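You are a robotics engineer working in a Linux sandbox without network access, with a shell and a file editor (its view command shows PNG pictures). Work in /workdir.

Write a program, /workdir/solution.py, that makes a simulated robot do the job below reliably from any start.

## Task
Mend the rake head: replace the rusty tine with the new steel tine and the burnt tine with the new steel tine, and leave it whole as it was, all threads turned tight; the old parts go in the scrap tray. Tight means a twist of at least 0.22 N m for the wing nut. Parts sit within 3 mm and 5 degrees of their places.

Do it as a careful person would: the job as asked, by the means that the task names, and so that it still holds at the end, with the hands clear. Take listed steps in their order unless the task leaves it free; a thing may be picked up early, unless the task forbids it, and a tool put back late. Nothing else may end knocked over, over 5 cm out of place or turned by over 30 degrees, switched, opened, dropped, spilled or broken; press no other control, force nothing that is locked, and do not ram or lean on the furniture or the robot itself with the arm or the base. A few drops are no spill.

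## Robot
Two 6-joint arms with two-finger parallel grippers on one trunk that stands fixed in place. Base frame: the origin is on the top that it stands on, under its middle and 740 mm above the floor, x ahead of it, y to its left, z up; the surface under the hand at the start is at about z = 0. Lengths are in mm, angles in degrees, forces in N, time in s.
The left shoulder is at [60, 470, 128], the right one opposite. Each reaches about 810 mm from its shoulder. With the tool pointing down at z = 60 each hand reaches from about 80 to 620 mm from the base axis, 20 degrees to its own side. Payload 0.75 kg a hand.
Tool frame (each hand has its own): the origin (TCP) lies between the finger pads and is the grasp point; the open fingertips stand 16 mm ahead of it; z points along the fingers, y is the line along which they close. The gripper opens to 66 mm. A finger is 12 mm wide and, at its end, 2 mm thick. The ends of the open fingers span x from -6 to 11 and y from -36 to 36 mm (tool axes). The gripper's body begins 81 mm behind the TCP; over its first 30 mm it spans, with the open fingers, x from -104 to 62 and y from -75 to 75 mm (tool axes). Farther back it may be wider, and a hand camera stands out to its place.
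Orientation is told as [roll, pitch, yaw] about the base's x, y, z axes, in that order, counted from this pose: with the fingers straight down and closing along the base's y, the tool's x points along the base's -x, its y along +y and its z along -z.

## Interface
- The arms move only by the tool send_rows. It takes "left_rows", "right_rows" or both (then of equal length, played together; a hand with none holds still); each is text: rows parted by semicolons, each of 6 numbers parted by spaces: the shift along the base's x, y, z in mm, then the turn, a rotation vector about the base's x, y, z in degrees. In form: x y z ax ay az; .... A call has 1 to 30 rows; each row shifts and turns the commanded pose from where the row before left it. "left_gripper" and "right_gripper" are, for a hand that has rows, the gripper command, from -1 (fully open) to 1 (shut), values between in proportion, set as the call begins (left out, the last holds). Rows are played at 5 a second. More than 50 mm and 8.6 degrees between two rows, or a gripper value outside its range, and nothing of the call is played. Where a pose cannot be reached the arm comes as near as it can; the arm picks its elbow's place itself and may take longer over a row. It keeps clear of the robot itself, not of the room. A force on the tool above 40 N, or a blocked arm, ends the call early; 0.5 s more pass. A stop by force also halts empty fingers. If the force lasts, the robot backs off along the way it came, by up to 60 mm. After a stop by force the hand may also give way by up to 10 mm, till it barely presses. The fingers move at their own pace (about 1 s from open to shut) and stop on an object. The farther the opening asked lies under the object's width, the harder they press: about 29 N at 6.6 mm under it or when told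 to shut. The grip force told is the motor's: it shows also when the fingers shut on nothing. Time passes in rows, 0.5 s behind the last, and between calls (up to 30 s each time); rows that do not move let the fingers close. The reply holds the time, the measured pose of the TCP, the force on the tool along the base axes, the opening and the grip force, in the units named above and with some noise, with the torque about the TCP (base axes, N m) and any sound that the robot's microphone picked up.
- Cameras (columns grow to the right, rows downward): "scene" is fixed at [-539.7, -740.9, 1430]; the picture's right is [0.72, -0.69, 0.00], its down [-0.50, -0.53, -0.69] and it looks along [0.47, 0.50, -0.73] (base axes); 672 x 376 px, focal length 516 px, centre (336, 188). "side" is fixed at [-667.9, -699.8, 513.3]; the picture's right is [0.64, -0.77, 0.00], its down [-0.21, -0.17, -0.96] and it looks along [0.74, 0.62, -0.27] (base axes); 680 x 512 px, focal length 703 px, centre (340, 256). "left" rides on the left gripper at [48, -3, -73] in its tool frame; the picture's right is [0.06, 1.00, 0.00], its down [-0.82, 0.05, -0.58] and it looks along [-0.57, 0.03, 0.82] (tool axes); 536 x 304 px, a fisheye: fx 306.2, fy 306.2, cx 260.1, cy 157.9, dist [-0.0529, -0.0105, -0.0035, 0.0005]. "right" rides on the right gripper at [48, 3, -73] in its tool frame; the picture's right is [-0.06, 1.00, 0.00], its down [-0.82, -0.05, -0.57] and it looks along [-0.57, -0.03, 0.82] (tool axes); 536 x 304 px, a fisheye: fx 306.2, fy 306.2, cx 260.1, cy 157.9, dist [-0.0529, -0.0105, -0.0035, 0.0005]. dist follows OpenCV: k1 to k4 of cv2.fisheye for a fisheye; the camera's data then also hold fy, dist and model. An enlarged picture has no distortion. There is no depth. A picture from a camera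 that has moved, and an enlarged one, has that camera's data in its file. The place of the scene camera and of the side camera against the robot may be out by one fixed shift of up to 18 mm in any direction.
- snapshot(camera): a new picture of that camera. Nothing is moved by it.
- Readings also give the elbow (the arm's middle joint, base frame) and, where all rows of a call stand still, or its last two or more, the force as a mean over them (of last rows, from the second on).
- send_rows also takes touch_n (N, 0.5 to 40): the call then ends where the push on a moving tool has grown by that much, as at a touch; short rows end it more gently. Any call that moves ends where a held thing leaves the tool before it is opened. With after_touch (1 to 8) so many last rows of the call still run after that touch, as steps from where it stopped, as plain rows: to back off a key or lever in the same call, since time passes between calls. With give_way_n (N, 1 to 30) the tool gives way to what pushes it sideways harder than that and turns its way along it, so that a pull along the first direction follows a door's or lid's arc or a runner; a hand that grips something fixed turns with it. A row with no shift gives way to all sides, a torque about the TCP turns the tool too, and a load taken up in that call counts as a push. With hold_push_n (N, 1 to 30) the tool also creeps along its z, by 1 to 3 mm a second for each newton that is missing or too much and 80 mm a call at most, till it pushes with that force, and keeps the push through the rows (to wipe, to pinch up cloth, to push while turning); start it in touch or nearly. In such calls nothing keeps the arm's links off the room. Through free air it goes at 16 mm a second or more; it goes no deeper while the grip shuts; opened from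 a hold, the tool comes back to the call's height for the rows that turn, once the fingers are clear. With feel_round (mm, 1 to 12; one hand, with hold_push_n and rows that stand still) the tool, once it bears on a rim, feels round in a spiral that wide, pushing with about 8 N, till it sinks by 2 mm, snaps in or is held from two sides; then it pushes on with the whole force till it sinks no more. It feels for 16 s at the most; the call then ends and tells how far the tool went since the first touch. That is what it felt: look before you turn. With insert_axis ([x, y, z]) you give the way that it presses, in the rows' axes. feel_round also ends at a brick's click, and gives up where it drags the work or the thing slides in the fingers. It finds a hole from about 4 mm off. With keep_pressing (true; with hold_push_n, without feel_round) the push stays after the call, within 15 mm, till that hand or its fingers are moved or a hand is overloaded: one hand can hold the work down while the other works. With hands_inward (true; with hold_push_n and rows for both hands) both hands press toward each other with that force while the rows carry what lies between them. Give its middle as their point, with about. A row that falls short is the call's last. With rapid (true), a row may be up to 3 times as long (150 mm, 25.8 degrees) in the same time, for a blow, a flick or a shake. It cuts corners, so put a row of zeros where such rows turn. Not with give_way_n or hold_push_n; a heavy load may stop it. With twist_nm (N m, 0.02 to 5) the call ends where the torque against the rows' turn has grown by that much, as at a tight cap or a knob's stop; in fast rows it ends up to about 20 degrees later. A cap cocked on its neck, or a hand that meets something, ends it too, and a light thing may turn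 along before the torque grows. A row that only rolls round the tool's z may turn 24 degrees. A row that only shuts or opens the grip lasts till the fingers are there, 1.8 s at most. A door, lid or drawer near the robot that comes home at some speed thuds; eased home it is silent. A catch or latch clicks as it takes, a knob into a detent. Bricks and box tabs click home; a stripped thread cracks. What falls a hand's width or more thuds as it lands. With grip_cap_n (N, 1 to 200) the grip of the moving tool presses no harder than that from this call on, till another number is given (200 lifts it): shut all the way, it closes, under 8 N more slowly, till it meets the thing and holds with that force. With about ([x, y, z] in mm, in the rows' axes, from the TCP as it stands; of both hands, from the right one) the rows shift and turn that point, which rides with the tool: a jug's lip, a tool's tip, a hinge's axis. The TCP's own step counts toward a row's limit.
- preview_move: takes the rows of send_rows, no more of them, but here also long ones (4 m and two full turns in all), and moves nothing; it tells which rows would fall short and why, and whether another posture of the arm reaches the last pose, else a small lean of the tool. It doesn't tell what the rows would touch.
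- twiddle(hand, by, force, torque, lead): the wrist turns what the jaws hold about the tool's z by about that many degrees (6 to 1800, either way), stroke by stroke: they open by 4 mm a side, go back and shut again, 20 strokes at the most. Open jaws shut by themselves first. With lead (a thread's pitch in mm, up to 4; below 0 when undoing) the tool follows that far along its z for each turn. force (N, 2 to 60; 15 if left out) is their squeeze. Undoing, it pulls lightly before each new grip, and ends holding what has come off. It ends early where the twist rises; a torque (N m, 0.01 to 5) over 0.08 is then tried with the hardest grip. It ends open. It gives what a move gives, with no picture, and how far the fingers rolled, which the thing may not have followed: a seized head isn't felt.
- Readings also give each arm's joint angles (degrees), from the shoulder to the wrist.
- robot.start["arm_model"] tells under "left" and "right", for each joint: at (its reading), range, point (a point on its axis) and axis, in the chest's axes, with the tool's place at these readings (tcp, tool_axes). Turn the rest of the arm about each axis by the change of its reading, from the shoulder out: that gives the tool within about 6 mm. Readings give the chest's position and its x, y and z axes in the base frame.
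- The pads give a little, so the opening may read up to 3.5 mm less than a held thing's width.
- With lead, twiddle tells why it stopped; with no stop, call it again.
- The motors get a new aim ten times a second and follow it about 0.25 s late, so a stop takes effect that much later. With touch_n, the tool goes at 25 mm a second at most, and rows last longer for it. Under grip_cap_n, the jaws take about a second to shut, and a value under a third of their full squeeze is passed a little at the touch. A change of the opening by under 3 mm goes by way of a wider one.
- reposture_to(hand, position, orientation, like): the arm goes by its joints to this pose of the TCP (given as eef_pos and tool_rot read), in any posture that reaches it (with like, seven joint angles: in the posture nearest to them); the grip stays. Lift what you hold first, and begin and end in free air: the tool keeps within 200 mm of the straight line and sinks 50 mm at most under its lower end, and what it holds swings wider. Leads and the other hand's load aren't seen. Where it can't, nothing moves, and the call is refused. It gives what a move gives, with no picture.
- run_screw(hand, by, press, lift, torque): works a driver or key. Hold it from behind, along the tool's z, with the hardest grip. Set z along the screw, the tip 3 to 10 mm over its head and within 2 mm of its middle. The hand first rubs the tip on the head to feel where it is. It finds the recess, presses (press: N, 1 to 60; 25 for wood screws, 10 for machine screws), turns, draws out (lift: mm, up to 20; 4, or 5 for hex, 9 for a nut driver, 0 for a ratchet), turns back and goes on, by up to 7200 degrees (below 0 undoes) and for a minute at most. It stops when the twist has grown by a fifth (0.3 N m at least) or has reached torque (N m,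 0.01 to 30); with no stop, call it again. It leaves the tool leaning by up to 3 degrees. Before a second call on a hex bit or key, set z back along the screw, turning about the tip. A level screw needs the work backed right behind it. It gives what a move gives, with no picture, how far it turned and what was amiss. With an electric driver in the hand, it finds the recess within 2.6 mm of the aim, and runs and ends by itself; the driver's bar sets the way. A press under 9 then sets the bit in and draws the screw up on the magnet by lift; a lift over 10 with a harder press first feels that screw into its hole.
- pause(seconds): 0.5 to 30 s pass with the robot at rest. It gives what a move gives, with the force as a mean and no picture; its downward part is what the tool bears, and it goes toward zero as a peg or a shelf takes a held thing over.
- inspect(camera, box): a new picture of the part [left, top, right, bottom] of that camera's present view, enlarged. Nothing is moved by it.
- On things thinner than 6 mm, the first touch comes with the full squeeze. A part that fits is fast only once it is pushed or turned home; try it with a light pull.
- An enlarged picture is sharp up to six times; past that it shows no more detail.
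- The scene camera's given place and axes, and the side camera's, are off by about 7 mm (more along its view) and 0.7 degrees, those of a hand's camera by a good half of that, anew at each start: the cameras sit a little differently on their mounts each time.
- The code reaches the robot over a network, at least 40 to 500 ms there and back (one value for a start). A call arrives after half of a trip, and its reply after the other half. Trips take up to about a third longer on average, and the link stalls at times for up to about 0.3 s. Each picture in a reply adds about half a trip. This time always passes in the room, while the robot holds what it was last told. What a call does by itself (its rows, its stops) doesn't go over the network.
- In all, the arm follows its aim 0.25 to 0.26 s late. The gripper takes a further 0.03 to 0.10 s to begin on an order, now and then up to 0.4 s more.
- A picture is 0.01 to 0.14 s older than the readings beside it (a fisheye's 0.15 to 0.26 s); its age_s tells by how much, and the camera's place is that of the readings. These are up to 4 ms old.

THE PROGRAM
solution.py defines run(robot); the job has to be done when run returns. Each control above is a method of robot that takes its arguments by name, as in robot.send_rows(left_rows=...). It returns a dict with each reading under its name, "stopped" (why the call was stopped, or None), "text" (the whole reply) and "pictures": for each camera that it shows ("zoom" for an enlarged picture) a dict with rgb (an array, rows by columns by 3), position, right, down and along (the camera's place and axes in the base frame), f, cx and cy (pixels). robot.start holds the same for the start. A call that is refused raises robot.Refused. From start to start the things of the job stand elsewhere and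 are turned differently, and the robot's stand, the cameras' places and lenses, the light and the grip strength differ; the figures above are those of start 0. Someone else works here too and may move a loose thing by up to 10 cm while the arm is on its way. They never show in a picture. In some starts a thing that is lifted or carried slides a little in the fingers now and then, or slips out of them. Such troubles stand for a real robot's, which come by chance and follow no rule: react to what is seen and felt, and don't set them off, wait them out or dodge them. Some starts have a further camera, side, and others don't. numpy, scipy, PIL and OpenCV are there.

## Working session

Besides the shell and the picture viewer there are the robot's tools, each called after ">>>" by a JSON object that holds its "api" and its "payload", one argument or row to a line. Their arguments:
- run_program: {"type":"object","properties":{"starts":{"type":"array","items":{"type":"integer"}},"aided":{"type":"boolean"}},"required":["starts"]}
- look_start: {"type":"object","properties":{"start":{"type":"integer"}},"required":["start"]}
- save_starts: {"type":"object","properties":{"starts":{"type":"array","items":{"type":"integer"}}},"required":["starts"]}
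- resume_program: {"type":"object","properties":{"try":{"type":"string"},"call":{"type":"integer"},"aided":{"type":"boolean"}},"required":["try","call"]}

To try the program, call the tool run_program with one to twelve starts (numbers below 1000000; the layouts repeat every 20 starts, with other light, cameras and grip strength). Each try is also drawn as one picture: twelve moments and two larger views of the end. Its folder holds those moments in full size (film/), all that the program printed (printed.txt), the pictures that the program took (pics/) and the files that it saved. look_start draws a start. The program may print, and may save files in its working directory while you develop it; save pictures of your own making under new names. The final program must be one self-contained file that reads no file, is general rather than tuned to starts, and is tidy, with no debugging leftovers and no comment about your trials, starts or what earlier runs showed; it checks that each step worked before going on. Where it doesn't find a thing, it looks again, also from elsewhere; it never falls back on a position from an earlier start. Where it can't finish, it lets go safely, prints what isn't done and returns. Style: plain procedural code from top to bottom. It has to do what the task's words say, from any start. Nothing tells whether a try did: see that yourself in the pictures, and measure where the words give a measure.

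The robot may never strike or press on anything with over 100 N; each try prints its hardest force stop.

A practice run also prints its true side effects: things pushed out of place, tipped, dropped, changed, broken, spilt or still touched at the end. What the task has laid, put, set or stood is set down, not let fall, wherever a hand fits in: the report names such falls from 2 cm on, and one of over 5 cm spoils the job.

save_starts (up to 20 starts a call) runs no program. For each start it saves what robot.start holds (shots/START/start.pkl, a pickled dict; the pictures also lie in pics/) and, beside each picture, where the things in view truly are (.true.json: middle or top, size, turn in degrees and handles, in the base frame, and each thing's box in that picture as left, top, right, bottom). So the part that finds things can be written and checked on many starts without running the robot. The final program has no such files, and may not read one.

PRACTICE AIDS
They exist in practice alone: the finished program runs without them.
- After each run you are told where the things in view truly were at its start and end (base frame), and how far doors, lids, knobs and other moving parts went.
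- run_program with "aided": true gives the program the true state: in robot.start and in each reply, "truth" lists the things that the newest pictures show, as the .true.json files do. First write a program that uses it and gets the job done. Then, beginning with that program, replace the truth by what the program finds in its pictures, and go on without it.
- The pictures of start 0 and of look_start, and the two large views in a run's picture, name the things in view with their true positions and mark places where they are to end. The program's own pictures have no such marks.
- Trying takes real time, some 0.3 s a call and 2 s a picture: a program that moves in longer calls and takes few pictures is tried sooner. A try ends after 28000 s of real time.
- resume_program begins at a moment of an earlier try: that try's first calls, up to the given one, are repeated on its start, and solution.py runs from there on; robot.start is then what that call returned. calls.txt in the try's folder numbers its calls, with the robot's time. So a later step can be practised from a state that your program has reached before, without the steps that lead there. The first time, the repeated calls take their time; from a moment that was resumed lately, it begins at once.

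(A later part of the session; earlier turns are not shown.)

```bash
cd /workdir; cat src/a_base.py src/a_shapes.py src/d_move.py
```

```text
"""Mends the rake head: wing nuts off, keeper strip off, two tines changed, strip on, nuts tight.

Lengths are in mm, angles in degrees, poses are 4 x 4 matrices in the base frame. One Kalman filter
holds the errors of the joint readings, the cameras' mounts and the poses of all things. It is fed
by the edges that the hand cameras see, and every move is made in its corrected coordinates.
"""
from contextlib import suppress

import cv2
import numpy as np
from scipy.linalg import block_diag
from scipy.ndimage import gaussian_filter1d
from scipy.spatial.transform import Rotation

HANDS = ('left', 'right')
JOINTS = [0, 1, 3, 4, 5, 6]
RAD = np.pi / 180
UP = np.array([0., 0., 1.])
DOWN = np.diag([-1., 1., -1.])

WORLD = {}  # the robot, its last reading, and the filter's state and covariance
ARM = {}    # for each hand: its model, angles, commanded pose and friction
THING = {}  # for each thing: its shape, what carries it, its pose on that, its slot in the state


# ---------------------------------------------------------------- geometry

def rot(vector):
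    return cv2.Rodrigues(np.asarray(vector, float) * RAD)[0]


def rotvec(rotation):
    return Rotation.from_matrix(rotation).as_rotvec(degrees=True)


def frame(position=(0, 0, 0), rotation=np.eye(3)):
    pose = np.eye(4)
    pose[:3, :3], pose[:3, 3] = rotation, position
    return pose


def apply(pose, points):
    return np.asarray(points, float) @ pose[:3, :3].T + pose[:3, 3]


def inverse(pose):
    return frame(-pose[:3, 3] @ pose[:3, :3], pose[:3, :3].T)


def skew(v):
    return np.array([[0, -v[2], v[1]], [v[2], 0, -v[0]], [-v[1], v[0], 0]])


def norm(vectors):
    return np.linalg.norm(vectors, axis=-1)


def unit(vectors):
    return vectors / (norm(vectors)[..., None] + 1e-9)


def squared_up(rotation):
    u, _, v = np.linalg.svd(rotation)
    return u @ v


def yaw_of(pose):
    """The heading of a pose, read from its y axis so that it suits things and hands alike."""
    return np.arctan2(-pose[0, 1], pose[1, 1]) / RAD


def tilt_of(pose):
    return np.arccos(np.clip(pose[2, 2], -1, 1)) / RAD


def upright(position, yaw=0.):
    return frame(position, rot(UP * yaw))


def raised(pose, height):
    return frame(UP * height) @ pose


def backed(pose, distance):
    """A pose of the tool, drawn back along its fingers."""
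    return pose @ frame(-UP * distance)


def gap(pose, goal):
    """The shift and the turn that lead from a pose to a goal."""
    return np.r_[goal[:3, 3] - pose[:3, 3], rotvec(goal[:3, :3] @ pose[:3, :3].T)]


# ---------------------------------------------------------------- the shapes of the things

TABLE, GREEN, TAN, BROWN, RED, PINK, UNKNOWN = range(7)
CHROMA = np.array([[-.22, .22], [-.38, -.2], [.2, -.42], [.42, -.5], [.75, -.05], [.36, 0], [0, 0]])  # log R/G, log B/G
# What a small part looks like: log brightness and chroma, and how far each may be off.
STEEL, RUST, SOOT = np.array([[[4.9, -.04, .03], [1.2, .2, .2]], [[4.6, .62, -.48], [.7, .3, .22]], [[3.8, .1, .05], [.65, .45, .35]]])

STUDS = (-160, 0, 160)
TINE_HOLES = range(-180, 181, 40)
BEAM_TOP, STRIP_SEAT, NUT_SEAT, STUD_TOP = 108, 120, 134, 148
TINE_LENGTH, HEAD_HEIGHT = 97, 12
TRAY_FLOOR = 4
STRIP_HEIGHT, PITCH = 14, 1.25


def outline(corners, spacing, *more):
    """Samples (point, direction, and whatever more is given) along a line of corners."""
    rows = []
    for a, b in zip(np.array(corners[:-1], float), np.array(corners[1:], float)):
        count = max(1, round(norm(b - a) / spacing))
        rows += [[*a + (b - a) * (i + .5) / count, *unit(b - a), *more] for i in range(count)]
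    return rows


def rectangle(x0, x1, y0, y1, z):
    return [(x0, y0, z), (x0, y1, z), (x1, y1, z), (x1, y0, z), (x0, y0, z)]


def lathe(profile, rims):
    """The contour of a turned part, from its (radius, height) profile and the corners that show as rims.

    A sample shows while the cosine between its facing and the way to the eye is within its two bounds.
    """
    rows = []
    for i, ((r0, z0), (r1, z1)) in enumerate(zip(profile, profile[1:])):
        for angle in np.arange(0, 360, 10):
            turn = rot(UP * angle)
            facing = turn @ unit(np.array([z0 - z1, 0., r1 - r0]))
            rows += outline([turn @ (r0, 0, z0), turn @ (r1, 0, z1)], 1.5, *facing, -.07, .07)
            rows += [[*turn @ (profile[k][0], 0, profile[k][1]), *turn[:, 1], *facing, 0, 1]
                     for k in (i, i + 1) if rims.get(k) in (i, 'both')]
    return rows


def wings(profile, half):
    """The contour of two flat wings along y, from their (radius, height) profile and half thickness."""
    rows = []
    for side in (-1, 1):
        for x in (-half, half):
            rows += outline([(x, side * r, z) for r, z in profile], 1.2, np.sign(x), 0, 0, 0, 1)
        for (r0, z0), (r1, z1) in zip(profile, profile[1:]):
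            corners = [(-half, side * r0, z0), (-half, side * r1, z1), (half, side * r1, z1), (half, side * r0, z0)]
            rows += outline(corners + corners[:1], 1.5, *unit(np.array([0., side * (z0 - z1), r1 - r0])), .1, 1)
    return rows


def mirrored(boxes):
    return [box for k, x0, x1, y0, y1, z0, z1 in boxes
            for box in ((k, x0, x1, y0, y1, z0, z1), (k, x0, x1, -y1, -y0, z0, z1))]


def shape(boxes, contour=(), **more):
    """Boxes are (colour, x0, x1, y0, y1, z0, z1); those of a known colour give edges. A shape may also have

    patches: flat faces (colour, x0, x1, y0, y1, z) by which it is told from afar;
    shows: the score from which it counts as seen;  grip: the opening that is read while it is held;
    rests: its poses when it lies along y on a level surface.
    """
    edges, hull = [], []
    for colour, x0, x1, y0, y1, z0, z1 in boxes:
        if colour != UNKNOWN:
            posts = [[(x, y, z0), (x, y, z1)] for x in (x0, x1) for y in (y0, y1)]
            for corners in posts + [rectangle(x0, x1, y0, y1, z) for z in (z0, z1)]:
                edges += outline(corners, 3.5, 0)
        hull += [(x, y, z) for x in np.linspace(x0, x1, 2 + int(x1 - x0) // 20)
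                 for y in np.linspace(y0, y1, 2 + int(y1 - y0) // 20) for z in np.linspace(z0, z1, 2 + int(z1 - z0) // 30)]
    return dict(more, boxes=np.array(boxes, float), edges=np.array(edges), hull=np.array(hull), contour=np.array(contour))


STAND = shape([(BROWN, -45, 45, -250, 250, 0, 12), (BROWN, 45, 154, -25, 25, 0, 12),
               (UNKNOWN, 126, 156, -27, 27, 12, 100)]
              + mirrored([(BROWN, -34.6, 34.6, 197.4, 235.3, 12, 80), (BROWN, -34.6, -21, 197.4, 235.3, 80, 99.6),
                          (BROWN, 21, 34.6, 197.4, 235.3, 80, 99.6), (BROWN, -21, 21, 221, 235.3, 80, 99.6)]),
              patches=[(GREEN, -15, 15, -205, 205, NUT_SEAT), (GREEN, 20, 150, -13, 13, 102)], shows=.45)
RAKE = shape([(TAN, -20, 20, -220, 220, 80, BEAM_TOP), (UNKNOWN, 20, 152, -14, 14, 80, BEAM_TOP)]
             + [(UNKNOWN, -4, 4, y - 4, y + 4, BEAM_TOP, STUD_TOP) for y in STUDS]
             + [(UNKNOWN, -6.5, 6.5, y - 6.5, y + 6.5, BEAM_TOP, STRIP_SEAT - .1) for y in TINE_HOLES]
             + [(UNKNOWN, -4, 4, y - 4, y + 4, 23, 80) for y in TINE_HOLES])
STRIP = shape([(GREEN, -15, 15, -205, 205, 0, STRIP_HEIGHT)], patches=[(GREEN, -15, 15, -205, 205, 10)], shows=.6)
STRIP_END = shape([(GREEN, -15, 15, -45, 160, 0, STRIP_HEIGHT)], grip=29)
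BLOCK = shape([(BROWN, -45, 45, -50, 50, 0, 70)], patches=[(BROWN, -50, 50, -52, 52, 35)], shows=.64)
TRAY = shape(mirrored([(UNKNOWN, -73, 73, 73, 78, 0, 30)]) + [(UNKNOWN, x, x + 5, -78, 78, 0, 30) for x in (-73, 68)],
             patches=[(RED, -76, 76, -80, 80, 16)], shows=.55)
HAND = shape([(UNKNOWN, -104, 62, -75, 75, -125, -81)])
TRUNK = shape([(UNKNOWN, -46, 46, -46, 46, 0, 75), (UNKNOWN, -25, 25, -25, 25, 75, 700)]
              + mirrored([(UNKNOWN, -45, 165, 365, 575, 0, 70), (UNKNOWN, -10, 130, 400, 540, 70, 250)]))
NUT = shape([(UNKNOWN, -8.5, 8.5, -8.5, 8.5, 0, 11), (UNKNOWN, -2.2, 2.2, -20, 20, 2, 21)],
            lathe([(4.6, 10.7), (8.1, 10.4), (8.4, 9.7), (8.4, 0)], {0: 0, 1: 0, 3: 2})
            + wings([(6.5, 10.7), (12.1, 20), (17, 21), (20, 17.6), (19.6, 10.8), (14, 3.8), (8.3, 2.2)], 2.15),
            shows=.42, grip=37.3,
            rests=[upright((0, 0, 0), yaw) @ rest for yaw in (0, 180, 25, 205, -25, 155) for rest in (
                frame(), frame((0, 0, 21), rot((0, 180, 0))), frame((-10, 0, 12.5), rot((0, 120, 0))),
                *[frame((-10, 0, 8.4), rot((0, 90, 0)) @ rot(UP * roll)) for roll in (-18, 18)])])
TINE = shape([(UNKNOWN, -6.5, 6.5, -6.5, 6.5, -HEAD_HEIGHT, 0), (UNKNOWN, -3.5, 3.5, -3.5, 3.5, -TINE_LENGTH, -HEAD_HEIGHT)],
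             lathe([(5.5, 0), (6.5, -1), (6.5, -12)], {0: 0, 2: 1}) + lathe([(3.5, -22), (3.5, -81), (1.2, -97)], {2: 1}),
             shows=.36, grip=11.5,
             rests=[upright((0, 0, 0), yaw) @ frame((0, y, 7), rot((-87.5, 0, 0))) for y in (43, 35, 51) for yaw in (0, 180)])
STRIP_HOLE = shape([], lathe([(4.6, 0), (6, 0)], {0: 0}), shows=.42)
BEAM_HOLE = shape([], lathe([(4, 0), (6, 0)], {0: 0}), shows=.42)
STUD = shape([], lathe([(2.8, 0), (2.9, 0), (4, -1.5), (4, -14)], {0: 0}), shows=.42)


def fingers(opening):
    """The fingers as stepped boxes, and the outline of their dark tips with the step in brightness across it."""
    rows, y = [], opening / 2 - .19
    for side in (-1, 1):
        for corners, spacing in (([(7.5, y, 16), (0, y, 16.1)], .5), ([(-1.8, y + .2, 14.1), (-12.26, y + 3.2, -14)], 2),
                                 ([(12.8, y + 10.7, -4), (9, y + 3.85, 13.7)], 2)):
            rows += outline([(x, side * across, z) for x, across, z in corners], spacing, -side * .5)
    steps = [(UNKNOWN, -1.5 - .37 * b, 9 + .215 * b, y - .5 + .1 * a, y + 3.5 + .39 * b, 16.5 - b, 16.5 - a)
             for a, b in ((0, 4), (4, 10), (10, 18), (18, 28), (28, 40), (40, 52), (52, 64))]
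    return shape(mirrored(steps + [(UNKNOWN, -30, 29, y + 2, y + 36, -81, -47)]), tips=np.array(rows))


# ---------------------------------------------------------------- moving

def send(plans, **options):
    """Plays a list of commanded poses for each hand in the plans; returns why that stopped early, or None.

    After a stop the robot aims so that each arm, sagging as it does, stays where it is.
    """
    jumps = {hand: gap(ARM[hand]['command'], poses[0]) for hand, poses in plans.items()}
    count = int(max(max(norm(jump[:3]) / 48, norm(jump[3:]) / 8.4) for jump in jumps.values())) + 1
    plans = {hand: [frame(ARM[hand]['command'][:3, 3] + jump[:3] * f, rot(jump[3:] * f) @ ARM[hand]['command'][:3, :3])
                    for f in np.arange(1, count) / count] + plans[hand] for hand, jump in jumps.items()}
    for first in range(0, max(map(len, plans.values())), 30):
        parts = {hand: poses[first:first + 30] for hand, poses in plans.items()}
        rows = {hand + '_rows': '; '.join(' '.join('%.3f' % value for value in gap(a, b))
                                          for a, b in zip([ARM[hand]['command']] + part, part))
                for hand, part in parts.items()}
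        reading = WORLD['robot'].send_rows(**rows, **options)
        take_reading(reading)
        stopped = reading['stopped'] or ('out of reach' if 'out of reach' in reading['text'] else None)
        for hand, part in parts.items():
            angles = ARM[hand]['angles']
            ARM[hand]['command'] = kinematics(hand, angles + friction(hand, angles)[0])[0] if stopped else part[-1]
            ARM[hand]['friction_cov'] += np.diag(np.square(FRICTION_DRIFT)) * (100 if stopped else 1)
        if stopped:
            return stopped
    return None


def true_angles(hand):
    return ARM[hand]['angles'] + joint_errors(hand, ARM[hand]['angles'])


def lag_of(hand):
    """How far each joint stands behind its command."""
    arm = ARM[hand]
    aim = angles_for(hand, arm['command'], arm['angles'])
    return np.zeros(6) if aim is None else aim - arm['angles']


def sag_terms(hand, angles):
    pose, twists = kinematics(hand, angles)
    rise = np.linalg.solve(jacobian(twists, pose[:3, 3]), np.eye(6)[2])
    return np.column_stack([np.eye(6), np.diag(levers(hand, angles)), rise.clip(-.6, .6)])


def friction(hand, angles):
    """Each joint's sag at these angles and its dead band, as learnt from the moves so far."""
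    return sag_terms(hand, angles) @ ARM[hand]['friction'][6:], ARM[hand]['friction'][:6].clip(.05)


def learn_friction(hand, way):
    """Learns from the lag of the joints that last turned a known way, or that lag more than was thought possible."""
    arm, lag = ARM[hand], lag_of(hand)
    sag, band = friction(hand, arm['angles'])
    way = np.where(way == 0, np.sign(lag - sag) * (np.abs(lag - sag) > band), way)
    terms, cov = np.hstack([np.diag(way), sag_terms(hand, arm['angles'])])[way != 0], arm['friction_cov']
    noise = np.diag(np.square([.08, .12, .15, .12, .15, .15])[way != 0])
    gain = cov @ terms.T @ np.linalg.inv(terms @ cov @ terms.T + noise)
    arm['friction'] = arm['friction'] + gain @ (lag[way != 0] - terms @ arm['friction']).clip(-1, 1)
    arm['friction_cov'] = cov - gain @ terms @ cov


def commands(hand, path):
    """The poses to command for a path of true angles, each joint led by its friction; and how each ends up turning."""
    angles, true = ARM[hand]['angles'], true_angles(hand)
    sag, band = friction(hand, angles)
    most = 1 + np.maximum(1, .35 / band)
    ahead, error = ((lag_of(hand) - sag) / band).clip(-most, most), joint_errors(hand, true)
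    poses, last, run = [], angles, np.zeros(6)
    for target in path:
        target = angles + target - true - joint_errors(hand, target) + error
        way = np.sign(target - last) * (np.abs(target - last) > .015)
        ahead = np.where((way != 0) & (ahead * way < .7), way * .95, ahead)
        run = np.where(run * way < 0, 0, run) + target - last
        poses.append(kinematics(hand, target + friction(hand, target)[0] + band * ahead)[0])
        last = target
    return poses + poses[-1:], np.sign(run) * (np.abs(run) > 1)


def follow(paths, free=False, **options):
    """Takes each hand's joints along its path of true angles; in free air that teaches their friction."""
    count, plans, ways = max(3, *map(len, paths.values())), {}, {}
    before = {hand: ARM[hand]['angles'] for hand in paths}
    for hand, path in paths.items():
        knots = np.linspace(0, len(path), count + 1)[1:]
        even = [np.interp(knots, range(len(path) + 1), joint) for joint in np.transpose([true_angles(hand), *path])]
        plans[hand], ways[hand] = commands(hand, np.transpose(even))
    stopped = send(plans, **options)
    if free and any(reading_of(hand, 'force')[2] > 14 for hand in paths):
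        stopped = stopped or 'a hand bears on something'
    for hand in paths if free and not stopped else ():
        moved = ARM[hand]['angles'] - before[hand]
        learn_friction(hand, np.sign(moved) * (np.abs(moved) > .08) if count == 3 else ways[hand])
    return stopped


def relaxed(hand):
    """The command under which the large joints neither push nor pull."""
    angles = ARM[hand]['angles']
    return kinematics(hand, angles + np.r_[friction(hand, angles)[0][:3], lag_of(hand)[3:]])[0]


def press_depth(hand):
    """How far a hand may aim beyond a surface to bear on it lightly: the nearer its shoulder, the stiffer it is."""
    return min(8, 1.5 + 4 * (norm((pose_of(hand)[:3, 3] - ARM[hand]['points'][0])[:2]) / 430) ** 3)


def jaws(opening, *hands):
    return {hand + '_gripper': 1 - opening / 33 for hand in hands}


def grip(opening, *hands):
    """Eases the arms, then opens or shuts their hands."""
    send({hand: [relaxed(hand)] for hand in hands})
    send({hand: [ARM[hand]['command']] for hand in hands}, **jaws(opening, *hands))


def within_limits(hand, angles):
    if angles is None:
        return False
    low, high = ARM[hand]['limits'].T
    read = angles - WORLD['state'][ARM[hand]['slot']][6:12]
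    return bool(np.all((read > low + [3, 3, 25, 3, 3, 3]) & (read < high - 3)))


def posture_for(hand, goal):
    """The joint angles, elbow up, at which a hand reaches a pose, or None."""
    arm = ARM[hand]
    seed = np.array([0, 15, 85, 0, 80, 0.])
    ahead, wanted = (point - arm['points'][0] for point in (kinematics(hand, seed)[0][:3, 3], goal[:3, 3]))
    seed[0] = (np.arctan2(wanted[1], wanted[0]) - np.arctan2(ahead[1], ahead[0])) / RAD * arm['axes'][0, 2]
    seed[5] = gap(kinematics(hand, seed)[0], goal)[3:] @ kinematics(hand, seed)[1][3:, 5]
    angles = angles_for(hand, goal, seed)
    angles = None if angles is None else (angles + 180) % 360 - 180
    return angles if within_limits(hand, angles) else None


def straight(hand, angles, goal, speed):
    """The joint angles along a straight line to a goal, rolling the way that the wrist allows, or None."""
    start = kinematics(hand, angles)[0]
    across = np.cross(start[:3, 2], goal[:3, 2])
    swing = unit(across) * np.arctan2(norm(across), start[:3, 2] @ goal[:3, 2]) / RAD
    short, shift = rotvec(start[:3, :3].T @ rot(-swing) @ goal[:3, :3])[2], goal[:3, 3] - start[:3, 3]
    for roll in (short, short - 360 * np.sign(short)):
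        path, count = [angles], int(max(norm(shift) / speed, np.hypot(norm(swing), roll) / 6.5)) + 1
        for f in np.arange(1, count + 1) / count:
            pose = frame(start[:3, 3] + shift * f, rot(swing * f) @ start[:3, :3] @ rot(UP * roll * f))
            path.append(angles_for(hand, pose, path[-1]))
            if not within_limits(hand, path[-1]):
                break
        else:
            return path[1:]
    return None


def route(hand, goals, speed):
    path = [true_angles(hand)]
    for goal in goals:
        leg = straight(hand, path[-1], goal, speed)
        if leg is None:
            return None
        path += leg
    return path[1:]


def require(condition, complaint):
    if not condition:
        raise RuntimeError(complaint)


def move(*goals, speed=12, **options):
    """Moves hands in straight lines; each goal holds a true pose for each of them. Returns why it stopped, or None."""
    paths = {hand: route(hand, [goal[hand] for goal in goals], speed) for hand in goals[0]}
    require(all(paths.values()), 'a hand cannot reach its goal')
    return follow(paths, **options)


def lift(height, *hands, speed=12):
    return move({hand: raised(pose_of(hand), height) for hand in hands}, speed=speed)


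def correction(hand, goal, point, tolerance):
    """The angles that bring a point of the tool to where it is in the goal, by the wrist if that will do; or None."""
    angles = true_angles(hand)
    pose, twists = kinematics(hand, angles)
    error = np.r_[apply(goal, point) - apply(pose, point), gap(pose, goal)[3:]]
    if norm(error[:2]) < tolerance and abs(error[2]) < 1 + tolerance and norm(error[3:5]) < 1 + tolerance and abs(error[5]) < max(1.2, 2 * tolerance):
        return None
    step = np.zeros(6)
    joints, rows = ([3, 4, 5], [0, 1, 5]) if abs(error[2]) < .8 + tolerance else ([1, 3, 4, 5], [0, 1, 2, 5])
    effect = jacobian(twists, apply(pose, point))
    step[joints] = np.linalg.solve(effect[np.ix_(rows, joints)], error[rows])
    if norm((error - effect @ step)[3:5]) < 1.2 and norm(error[:3]) < 8 and abs(error[5]) < 15:
        return [angles + step]
    path = route(hand, [goal], 12)
    require(path, 'a hand cannot reach its goal')
    return path


def settle(goals, point=(0, 0, 0), tolerance=.6):
    """Brings each hand exactly to its goal, as judged at a point of the tool."""
    for _ in range(6):
        paths = {hand: path for hand, goal in goals.items() if (path := correction(hand, goal, point, tolerance))}
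        if not paths:
            break
        require(not follow(paths, free=True), 'a hand met something')


def set_down(goals):
    """Lowers hands till what they hold has just reached the table."""
    for _ in range(3):
        if move({hand: raised(goal, -1) for hand, goal in goals.items()}, speed=4) or all(
                pose_of(hand)[2, 3] < goal[2, 3] + 2.5 or reading_of(hand, 'force')[2] > 8 for hand, goal in goals.items()):
            break


def plumb(goals):
    """The poses right below the hands at the heights of their goals, which keeps what settling has gained."""
    return {hand: raised(pose_of(hand), goal[2, 3] - pose_of(hand)[2, 3]) for hand, goal in goals.items()}


def feel_down(goals, pressing):
    """Lowers the pressing hands to their goals, bearing lightly; returns whether they got there.

    While they are held up, all the hands feel round in widening circles.
    """
    short = lambda hand: pose_of(hand)[2, 3] - goals[hand][2, 3]
    radius = 0
    for _ in range(18):
        most = max(map(short, pressing))
        if most < 1.5 or radius > 7:
            break
        aims = {hand: raised(goal, (max(short(hand) - 1.5, 0) - press_depth(hand)) * (hand in pressing)) for hand, goal in goals.items()}
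        circle = [rot(UP * angle)[0] * radius for angle in range(0, 361, 30)] if radius else []
        if move(*[{hand: frame(shift) @ aim for hand, aim in aims.items()} for shift in circle + [UP * 0]], speed=3):
            break
        radius = 0 if max(map(short, pressing)) < most - 1.5 else max(radius + .8, 1.8)
    return most < 1.5


def load_of(hand):
    """Points on a hand and on what it carries, in the tool's frame."""
    into = inverse(pose_of(hand))
    return np.vstack([apply(into @ pose_of(name), thing['shape']['hull']) for name, thing in THING.items()
                      if carrier_of(name) == hand and len(thing['shape']['hull'])])


def obstacles(hand, leave_out=()):
    return solids([name for name in THING if carrier_of(name) == hand] + list(leave_out)).values()


def rise_clear(hand):
    """Lifts a hand straight up, as far as it reaches, till it and its load are clear of all things."""
    load, bodies = load_of(hand), obstacles(hand)
    for _ in range(9):
        if distance_to(bodies, apply(pose_of(hand), load)).min() < 8 and route(hand, [raised(pose_of(hand), 15)], 7):
            lift(15, hand, speed=7)


def travel(hand, goal, speed=35, **options):
    """Takes a hand through free air to a goal, by the simplest way that keeps clear of all things."""
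    start, load, bodies = pose_of(hand), load_of(hand), obstacles(hand)
    margin = min(20, *(distance_to(bodies, apply(pose, load)).min() - 1.5 for pose in (start, goal)))
    ways = []
    stay, back, home = frame(), frame((-80, 0, 0)), frame((30, 110 * side_of(hand), 0))
    for first, last in ((stay, stay), (back, stay), (stay, back), (home, stay), (stay, home), (back, back), (home, home)):
        for height in (0, 170, 210, 250, 300):
            leave, arrive = (raised(pose, max(0, height - pose[2, 3])) for pose in (start, goal))
            stops = [start, leave, first @ leave, last @ arrive, arrive, goal]
            ways.append([b for a, b in zip(stops, stops[1:]) if b is goal or norm(gap(a, b)) > 1])
    best = (-1, None)
    for way in ways:
        path = route(hand, way, speed)
        if path:
            poses = [kinematics(hand, a + (b - a) * f)[0] for a, b in zip(path, path[1:]) for f in (0, .5)] + [goal]
            best = max(best, (min(distance_to(bodies, apply(pose, load)).min() for pose in poses), path), key=lambda b: b[0])
            if best[0] >= margin:
                break
    room, path = best
    require(path and room >= min(margin, 5), 'the %s hand has no free way' % hand)
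    require(not follow({hand: path}, free=True, **options), 'the %s hand was stopped on its way' % hand)


def roll(hand, degrees, opening, press=0, pace=23, **options):
    """Sets the jaws, then turns the last joint alone, anticlockwise from above, while aiming so much lower."""
    start, count = ARM[hand]['command'], int(abs(degrees) / pace) + 1
    poses = [start @ frame(rotation=rot(-UP * degrees * f)) for f in np.linspace(0, 1, count + 1)]
    pressed = [start, *(raised(pose, -press) for pose in poses), poses[-1]]
    return send({hand: pressed if press else poses}, **jaws(opening, hand), **options)
```

```bash
cd /workdir; cat src/e_bearings.py src/f_nuts.py
```

```text
# ---------------------------------------------------------------- getting one's bearings

def side_of(hand):
    return np.sign(ARM[hand]['points'][0][1])


def other(hand):
    return HANDS[1 - HANDS.index(hand)]


def nearest_hand(point):
    return min(HANDS, key=lambda hand: norm((point - ARM[hand]['points'][0])[:2]))


def on_rake(y, z):
    return apply(pose_of('rake'), (0, y, z))


def pointing_down(position, yaw=0., lean=0.):
    """A pose of the tool; its wrist may lean to the camera's side."""
    return upright(position, yaw) @ frame(rotation=rot((0, -lean, 0)) @ DOWN)


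def heading(direction):
    return np.arctan2(direction[1], direction[0]) / RAD


def stand_aside(hand):
    """Takes a hand up to its own side, out of the other's way."""
    goal = pointing_down((260, 340 * side_of(hand), 290))
    if norm(gap(pose_of(hand), goal)[:3]) > 30:
        travel(hand, goal)


def lookouts(hand):
    """Views of the table from one high place after another."""
    for x, y, yaw in ((235, 230, 0), (235, 120, 0), (260, 400, 0), (280, 300, -90), (280, 250, 90), (330, 250, 180)):
        if y < 200:
            stand_aside(other(hand))
        travel(hand, pointing_down((x, y * side_of(hand), 315), yaw * side_of(hand)))
        yield take(hand)


def look_down_on(hand, point, height):
    """A picture from above a point, or from as near to that as the hand gets."""
    stand_aside(other(hand))
    places = table_grid(height, 20).reshape(-1, 3)
    poses = map(pointing_down, places[norm(places - point + (25, 0, 0)).argsort()])
    travel(hand, next(pose for pose in poses if room_at(hand, pose, ()) > 20 and posture_for(hand, raised(pose, 10)) is not None))
    return look(hand)


def find_rake(view):
    """Finds the whole rake on its stand in a hand's picture, and with it the errors of that hand."""
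    before, seen = memory(), search(view, 'stand', STAND, np.arange(-180, 180, 3))
    if seen is not None and 'stand' not in THING:
        note('stand', STAND, None, seen, [50, 50, 0, 0, 0, 20])
        note('rake', RAKE, 'stand', frame(), [.7, .7, .1, 0, 0, .1])
        note('strip', STRIP, 'rake', frame(UP * STRIP_SEAT), [.4, .4, .1, 0, 0, .1])
        for y in STUDS:
            note(('nut', y), NUT, 'rake', frame((0, y, NUT_SEAT)), [0, 0, .3, 0, 0, 0])
    if seen is not None and best_fit(view, ['stand', 'rake', 'strip'], [seen @ frame((0, y, 0)) for y in (0, -16, 16, -32, 32)]):
        return True
    recall(before)
    return False


def find_block(view):
    before, seen = memory(), search(view, 'block', BLOCK, np.arange(-45, 45, 6))
    if seen is not None:
        note('block', BLOCK, None, seen, [50, 50, 0, 0, 0, 90])
        if best_fit(view, ['block'], [seen @ upright((0, 0, 0), yaw) for yaw in (0, 90, -15, 15, 75, 105)]):
            return True
    recall(before)
    return False


def find_tray(view):
    seen = search(view, 'tray', TRAY, np.arange(-45, 45, 5))
    if seen is not None:
        note('tray', TRAY, None, seen)
    return seen is not None


def find_others(view):
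    """Looks for the tray and the block of new tines, as far as they are still missing; returns whether both are known."""
    return all(['tray' in THING or find_tray(view), 'block' in THING or find_block(view)])


def survey():
    """Finds the rake with each hand's camera, and the tray and the block with either."""
    for hand in HANDS:
        view = next((view for view in lookouts(hand) if find_fingers(view) and find_rake(view)), None)
        require(view, 'the %s hand does not see the rake' % hand)
        known = find_others(view)
    for hand in HANDS:
        known = known or any(fit(view, ['stand', 'rake', 'strip']) and find_others(view) for view in lookouts(hand))
    require(known, 'the scrap tray or the new tines are not to be seen')


def views_round(point):
    """Pictures of a point, of what is before and behind it, and then of the whole table."""
    nearest = nearest_hand(point)
    for ahead in (-40, -165, 85):
        yield look_down_on(nearest, point + (ahead, 0, 0), 290)
    for hand in (nearest, other(nearest)):
        for view in lookouts(hand):
            fit(view, ['stand', 'rake'])
            yield view


def lying_matches(view, form, tint, last):
    """Score and pose of what looks like a lying part in a picture, near to where it was last.

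    What is far from there counts for less, and so does a place that was tried before.
    """
    length, spread = np.ptp(form['hull'], axis=0).max(), [3, 3, 3, 3, 3, 6]
    places = [place for place, long, wide in oddities(view, tint)
              if .45 < long / length < 1.6 and 5.5 < wide < 34 and 0 < place[0, 3] < 600]
    for place in sorted(places, key=lambda place: norm((place[:3, 3] - last)[:2]))[:4]:
        closer = take(view['hand'], place[:3, 3], int(length) + 30)
        pose = spot(closer, form, [place @ rest for rest in form['rests']], spread, enough=.62)
        if pose is not None:
            score, pose = pinpoint(closer, form, pose, spread, -1)
            tries = sum(norm(pose[:3, 3] - find) < 25 for find in WORLD['finds'])
            yield score - .07 * tries - norm((place[:3, 3] - last)[:2]) / 4000, pose


def find_again(name, tint, seats):
    """Finds a lost nut or tine: in the seat (carrier, poses, floor) that it was over, or lying somewhere."""
    form, last, matches = THING[name]['shape'], pose_of(name)[:3, 3], []
    grip(66, *HANDS)
    for on, poses, floor in seats:
        place = (pose_of(on) @ poses[0])[:3, 3]
        if norm((place - last)[:2]) < 20:
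            hand = nearest_hand(place)
            look_down_on(hand, place, 235)
            view = take(hand, place)
            pose = spot(view, form, [pose_of(on) @ pose for pose in poses], [2.5, 2.5, 1, 1.5, 1.5, 10], floor)
            if pose is not None:
                seen = inverse(pose_of(on)) @ pose
                return note(name, form, on, upright((*poses[0][:2, 3], seen[2, 3]), yaw_of(seen)))
    for count, view in enumerate(views_round(last)):
        matches += lying_matches(view, form, tint, last)
        if any(score > .54 - .01 * count for score, _ in matches):
            break
    require(matches, 'a part is nowhere to be seen')
    pose = max(matches, key=lambda match: match[0])[1]
    WORLD['finds'].append(pose[:3, 3])
    put(name, None, pose)


# ---------------------------------------------------------------- holding things

PINCH = np.array([2.8, 0, 11])  # the point of the tool at which the very tips of the fingers hold a thing
LEANS = (0, 25, 45)             # at which a hand may come at a loose part


def opening_of(hand):
    return reading_of(hand, 'gripper_width')


def holds(hand, form):
    return abs(opening_of(hand) - form['grip']) < 2.8 and gripping(hand)


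def carried_by(hand):
    return [name for name, thing in THING.items() if thing['on'] == hand and 'grip' in thing['shape']]


def expect(name, seen, complaint):
    """Gives a thing up for lost unless it was seen."""
    if not seen:
        lose(name)
    require(seen, complaint)


def pitch_of(held):
    """The lean of the tool at which a part that it holds like this stands upright."""
    return np.arctan2(-held[0, 2], -held[2, 2]) / RAD


def pitched(pose, height, pitches):
    """A held part's pose, and that pose as it would be after swinging about the line between the jaws."""
    pivot = apply(pose, UP * height)
    return [frame(pivot, rot((0, pitch, 0))) @ frame(-pivot) @ pose for pitch in pitches]


def in_hand(hand, name):
    return inverse(pose_of(hand)) @ pose_of(name)


def carried_to(hand, name, goal):
    """The tool's pose that puts the thing in the hand at a goal."""
    return goal @ inverse(in_hand(hand, name))


def nearest_pose(hand, poses):
    return min(poses, key=lambda pose: norm(gap(pose_of(hand), pose)[3:]))


def room_at(hand, pose, leave_out):
    """How far a hand and its load would be from all things at a pose."""
    bodies = obstacles(hand, [*leave_out, other(hand) + ' body', other(hand) + ' fingers'])
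    return distance_to(bodies, apply(pose, load_of(hand))).min()


def best_pose(hand, poses, leave_out=(), clear=40):
    """Of some poses for the tool, the one with room round it for which the wrist rolls least, or None."""
    ranked = [(min(20, room_at(hand, pose, leave_out)) - abs(angles[5]) / 90, k) for k, pose in enumerate(poses)
              if (angles := posture_for(hand, pose)) is not None and posture_for(hand, backed(pose, clear)) is not None]
    return poses[max(ranked)[1]] if ranked else None


def choose_grasp(hands, name, grasps, opening):
    """The hand and the grasp for a loose part: from the first pair of grasps with room, else the roomiest of all."""
    grip(opening, *hands)
    options = [(hand, grasp) for hand in hands for pair in zip(grasps[::2], grasps[1::2])
               if (grasp := best_pose(hand, pair, [name], 110)) is not None]
    require(options, 'a part lies out of reach')
    return max(options, key=lambda option: min(5, room_at(*option, [name])))


def parking_place(hand, near):
    """A spot of the table before the rake with room for a part and, higher up, for the hand."""
    bodies = [*obstacles(hand, [other(hand) + ' body', other(hand) + ' fingers']), (inverse(strip_place()), STRIP['boxes'])]
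    places = table_grid(0, 15).reshape(-1, 3)
    span = norm((places - ARM[hand]['points'][0])[:, :2])
    places = places[(span > 215) & (span < 470) & (places[:, 0] > 40) & (places[:, 0] < pose_of('stand')[0, 3] - 60)
                    & (np.abs(places[:, 1]) < 400)]
    room = np.minimum(distance_to(bodies, places) - 55, distance_to(bodies, places + UP * 125) - 125).clip(max=0)
    return places[(room - .02 * norm(places - near)).argmax()]


def strip_place():
    """Where the keeper strip is to lie meanwhile: alongside the rake and midway between the arms."""
    stand = pose_of('stand')
    return upright(apply(stand, (-125, inverse(stand)[1, 3], 0)), yaw_of(stand))


# ---------------------------------------------------------------- the wing nuts

NUT_OPEN = 54   # the opening that clears the wings
NUT_GRIP = 21   # the TCP's height over the nut's foot
WING_TIPS = 14  # their height over it
THREAD = 8.4    # how far a nut rises before it is off the thread


def nut_grasps(nut):
    """The tool's poses with the jaws at a nut's wing tips, those most nearly along its axis first."""
    pose = pose_of(nut)
    place, point = apply(pose, UP * WING_TIPS), UP * (NUT_GRIP - WING_TIPS)
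    if tilt_of(pose) > 45:
        place[2], point = apply(pose, NUT['contour'][:, :3])[:, 2].min() + 8, PINCH
    grasps = [pointing_down(place + UP * lean / 16, yaw_of(pose) + flip, lean) @ frame(-point)
              for lean in (LEANS if whereabouts(nut) == 'table' else [0]) for flip in (0, 180)]
    return sorted(grasps, key=lambda grasp: grasp[:3, 2] @ pose[:3, 2])


def nearest_nut_grasp(hand, nut, height=0):
    return backed(nearest_pose(hand, nut_grasps(nut)), height)


def nut_height(nut):
    return (inverse(pose_of('rake')) @ pose_of(nut))[2, 3] - NUT_SEAT


def see_nut(view, nut):
    """Finds a nut near its noted place, at any heading; on its stud it also tells the filter where the rake is."""
    start = pose_of(nut)
    guesses = [upright(start[:3, 3], yaw) @ frame(rotation=start[:3, :3]) for yaw in range(0, 180, 30)]
    if whereabouts(nut) != 'rake':
        return see(view, nut, guesses, [2.5, 2.5, 2, 3, 3, 10])
    pose = spot(view, NUT, guesses, [2.5, 2.5, 1.5, 0, 0, 10])
    if pose is not None:
        confirm(view, nut, (0, 0, 0), pose[:3, 3], 1.5)
        THING[nut]['pose'] = THING[nut]['pose'] @ upright((0, 0, 0), yaw_of(pose) - yaw_of(start))
    return pose is not None


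def see_held_nut(view, nut):
    hand = view['hand']
    guesses = [pose_of(hand) @ pose for pose in pitched(THING[nut]['pose'], WING_TIPS, (0, 15, -15, 30, -30, 45, -45))]
    require(holds(hand, NUT) and see(view, nut, guesses, [2, .7, 2.5, 2, 6, 6]), 'a wing nut does not show in the jaws')


def find_nut(nut):
    if whereabouts(nut) == 'lost':
        poses = [upright((0, nut[1], NUT_SEAT + height), yaw) for height in (8, 4, 0) for yaw in range(0, 180, 30)]
        find_again(nut, STEEL, [('rake', poses, -1)])
        loosen(nut, [0, 0, 1, 0, 0, 0])


def reach_round_nut(hand, nut, grasp):
    """Brings the open jaws from above to either side of a nut's wing tips."""
    stand_aside(other(hand))
    travel(hand, backed(grasp, 45), **jaws(NUT_OPEN, hand))
    expect(nut, see_nut(look(hand), nut), 'a wing nut is not where it was')
    settle({hand: nearest_nut_grasp(hand, nut, 28)}, tolerance=1.5)
    require(not move({hand: nearest_nut_grasp(hand, nut, 1)}, speed=7, free=True), 'a hand met something at a wing nut')
    centre_on_nut(hand, nut)


def centre_on_nut(hand, nut):
    loosen('rake', [.3, .3, .05, 0, 0, .05])
    expect(nut, see_nut(look(hand), nut), 'a wing nut does not show between the jaws')
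    settle({hand: nearest_nut_grasp(hand, nut)}, tolerance=.7)


def wrist_roll(hand, angles=None):
    """The last joint's angle, counted anticlockwise from above."""
    angles = ARM[hand]['angles'] if angles is None else angles
    return angles[5] * np.sign(kinematics(hand, angles)[1][5, 5])


def rolled_most_nearly(hand, poses, degrees):
    rolls = [(abs(wrist_roll(hand, angles) - degrees), k) for k, pose in enumerate(poses)
             if (angles := posture_for(hand, pose)) is not None]
    require(rolls, 'a stud is out of reach')
    return poses[min(rolls)[1]]


def reach_round_stud(hand, nut, way):
    """Brings the open jaws round a nut on its stud, with the wrist wound up for turning it that way."""
    reach_round_nut(hand, nut, rolled_most_nearly(hand, nut_grasps(nut), -60 * way))


def stroke(hand, nut, way, **options):
    """Grips a nut and turns it as far as the wrist's quarter turn that way; returns why that stopped early, or None."""
    send({hand: [relaxed(hand)]})
    before = wrist_roll(hand)
    stopped = roll(hand, way * max(90 - way * before, 5), 0, **options)
    turned = (wrist_roll(hand) - before) * (opening_of(hand) > 30)
    rise = np.clip(PITCH * turned / 360, -max(nut_height(nut), 0), max(THREAD + 1 - nut_height(nut), 0))
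    THING[nut]['pose'] = THING[nut]['pose'] @ upright(UP * rise, turned)
    loosen(nut, [0, 0, .15 if way > 0 else .4, 0, 0, 0])
    return stopped


def swing_back(hand, nut, way, look_again):
    """Opens the jaws, turns them back by half a turn if the wrist allows that, and centres them on the nut anew.

    Jaws that have slipped off the wing tips come down on the nut afresh.
    """
    if not holds(hand, NUT):
        grip(NUT_OPEN, hand)
        lift(35, hand)
        return reach_round_stud(hand, nut, way)
    roll(hand, -way * 180 * (way * wrist_roll(hand) > 20), NUT_OPEN)
    if look_again:
        centre_on_nut(hand, nut)
    else:
        settle({hand: nearest_nut_grasp(hand, nut)}, tolerance=1.8)


def unscrew(hand, nut):
    """Turns a nut off its stud and lifts it clear."""
    reach_round_stud(hand, nut, 1)
    risen = nut_height(nut)
    for count in range(1, 30):
        before = nut_height(nut)
        stroke(hand, nut, 1)
        risen += nut_height(nut) - before
        if holds(hand, NUT) and (risen > THREAD or nut_height(nut) > THREAD + .8) and lift_nut(hand, nut):
            return
        swing_back(hand, nut, 1, count in (1, 4, 8) or risen > THREAD - .7)
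    require(False, 'a wing nut does not come off')


def lift_nut(hand, nut):
    """Pulls lightly at a nut and lifts it if it is off the thread; else leaves the hand where it was."""
    start, pull = pose_of(hand), 3 + press_depth(hand)
    lift(pull, hand, speed=3)
    if pose_of(hand)[2, 3] - start[2, 3] < .4 * pull:
        move({hand: start}, speed=5)
        return False
    note(nut, NUT, hand, frame(UP * NUT_GRIP, DOWN))
    move({hand: raised(start, 32)}, speed=8)
    see_held_nut(look(hand), nut)
    return True


def standing_pose(nut, place, yaw):
    """The tool's pose that sets the nut in it on the table, as nearly upright as the hand may lean there."""
    held = THING[nut]['pose']
    tool = pointing_down((0, 0, 0), yaw, np.clip(pitch_of(held), -32, 45))
    points = apply(tool @ held, NUT['contour'][:, :3])
    return frame(place - [*(tool @ held)[:2, 3], points[:, 2].min()]) @ tool


def park_nut(hand, nut):
    """Stands the nut in the hand on the table."""
    stand_aside(other(hand))
    place = parking_place(hand, on_rake(nut[1], 0))
    tool = best_pose(hand, [standing_pose(nut, place, yaw) for yaw in range(0, 360, 30)])
    require(tool is not None, 'there is no room to put a wing nut down')
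    travel(hand, raised(tool, 40))
    see_held_nut(look(hand), nut)
    tool = standing_pose(nut, place, yaw_of(tool))
    settle({hand: raised(tool, 14)}, tolerance=2)
    set_down({hand: tool})
    require(holds(hand, NUT), 'a wing nut has left the jaws')
    grip(NUT_OPEN, hand)
    put(nut, None, upright(pose_of(nut)[:3, 3] * [1, 1, 0], yaw_of(pose_of(nut))))
    lift(40, hand)
    expect(nut, see_nut(look(hand), nut) and tilt_of(pose_of(nut)) < 15, 'a wing nut does not stand where it was put')


def pick_up_nut(hands, nut):
    """Takes a loose nut, with the first of these hands if that can be."""
    hand, grasp = choose_grasp(hands, nut, nut_grasps(nut), NUT_OPEN)
    reach_round_nut(hand, nut, grasp)
    held = inverse(nearest_nut_grasp(hand, nut)) @ pose_of(nut)
    grip(0, hand)
    expect(nut, holds(hand, NUT), 'the jaws missed a wing nut')
    note(nut, NUT, hand, held)
    move({hand: backed(pose_of(hand), 45)})
    see_held_nut(look(hand), nut)


def take_nut_off(y):
    hand, nut = nearest_hand(on_rake(y, 0)), ('nut', y)
    find_nut(nut)
    if whereabouts(nut) == 'rake':
        unscrew(hand, nut)
    elif whereabouts(nut) == 'table':
        pick_up_nut([hand, other(hand)], nut)
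    park_nut(whereabouts(nut), nut)


def slip_nut_over(hand, nut, y):
    """Brings the nut in the hand over a stud, lowers it onto the start of the thread and lets go."""
    above = on_rake(y, STUD_TOP + 24 + NUT_GRIP)
    stand_aside(other(hand))
    travel(hand, rolled_most_nearly(hand, [pointing_down(above, yaw) for yaw in range(0, 360, 15)], 90))
    see_held_nut(look(hand), nut)
    yaw, beside = yaw_of(pose_of(nut)), -13 * pose_of(hand)[:3, 0] * [1, 1, 0]
    at = lambda height, shift=0: {hand: carried_to(hand, nut, upright(on_rake(y, STUD_TOP + height) + shift, yaw))}
    foot = lambda: in_hand(hand, nut)[:3, 3]
    settle(at(10, beside), foot(), 2)
    view = look(hand)
    see_held_nut(view, nut)
    require(anchor(view, 'rake', STUD, (0, y, STUD_TOP), NUT_SEAT), 'a stud does not show')
    settle(at(9), foot(), 1.5)
    settle(at(4.5), foot(), .5)
    feel_down(plumb(at(-5)), [hand])
    for degrees in (-30, 30, 0):
        see_held_nut(look(hand), nut)
        offset = pose_of(nut)[:3, 3] - on_rake(y, STUD_TOP)
        if offset[2] < -3 and norm(offset[:2]) < 3.5 and tilt_of(pose_of(nut)) < 10:
            grip(NUT_OPEN, hand)
            seated = upright((0, y, NUT_SEAT + 8), yaw_of(pose_of(nut)) - yaw_of(pose_of('rake')))
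            return note(nut, NUT, 'rake', seated, [0, 0, 1, 0, 0, 0])
        roll(hand, degrees, 0)
    require(False, 'a wing nut does not go onto its stud')


def twist_of(hand):
    return reading_of(hand, 'wrist_torque')[2]


def tighten(hand, idle):
    """Turns on by small steps while the twist rises; returns whether it came safely over what the task asks."""
    twists = [0]
    while holds(hand, NUT) and np.mean(twists[-2:]) < .31 and max(.02 * len(twists) - .05, max(twists) - .12) < max(twists[-2:]):
        roll(hand, -3, 0)
        twists.append(twist_of(hand) - idle)
    fingers_clear = pose_of(hand)[2, 3] > on_rake(0, NUT_SEAT)[2] + 17
    return fingers_clear and max(twists) > .27


def run_down(hand, nut):
    """Turns a nut down its stud and tightens it; returns whether it came tight."""
    idle, near = [.1], False  # the twists that the wrist's own friction gives
    for count in range(1, 26):
        near = near or nut_height(nut) < 1.7
        care = dict(pace=8, twist_nm=.13) if near else dict(twist_nm=.3)
        stopped = stroke(hand, nut, -1, press=(press_depth(hand) + 2) * (nut_height(nut) > 6.5), **care)
        if stopped and tighten(hand, np.median(idle)):
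            return True
        if stopped or not holds(hand, NUT):
            near = True
        elif not near:
            idle.append(twist_of(hand))
        swing_back(hand, nut, -1, count % 3 == 1 or near)
    return False


def sits_true(nut):
    """Whether a nut is held by both wing tips and nearly along the fingers."""
    held = THING[nut]['pose']
    return tilt_of(held) > 165 and abs(held[1, 2]) < .08 and held[2, 3] > NUT_GRIP - 3.5


def put_nut_on(y):
    hand, nut = nearest_hand(on_rake(y, 0)), ('nut', y)
    find_nut(nut)
    if whereabouts(nut) == 'table':
        pick_up_nut([hand, other(hand)], nut)
    if whereabouts(nut) in HANDS and not (whereabouts(nut) == hand and sits_true(nut)):
        park_nut(whereabouts(nut), nut)
        pick_up_nut([hand], nut)
    if whereabouts(nut) == hand:
        slip_nut_over(hand, nut, y)
        centre_on_nut(hand, nut)
    else:
        reach_round_stud(hand, nut, -1)
    tight = run_down(hand, nut)
    grip(NUT_OPEN, hand)
    lift(35, hand)
    expect(nut, see_nut(look(hand), nut), 'a wing nut does not show on its stud')
    stuck = nut_height(nut) > 3.5
    if stuck:
        unscrew(hand, nut)
    require(tight and not stuck, 'a wing nut did not come tight on its stud')
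```

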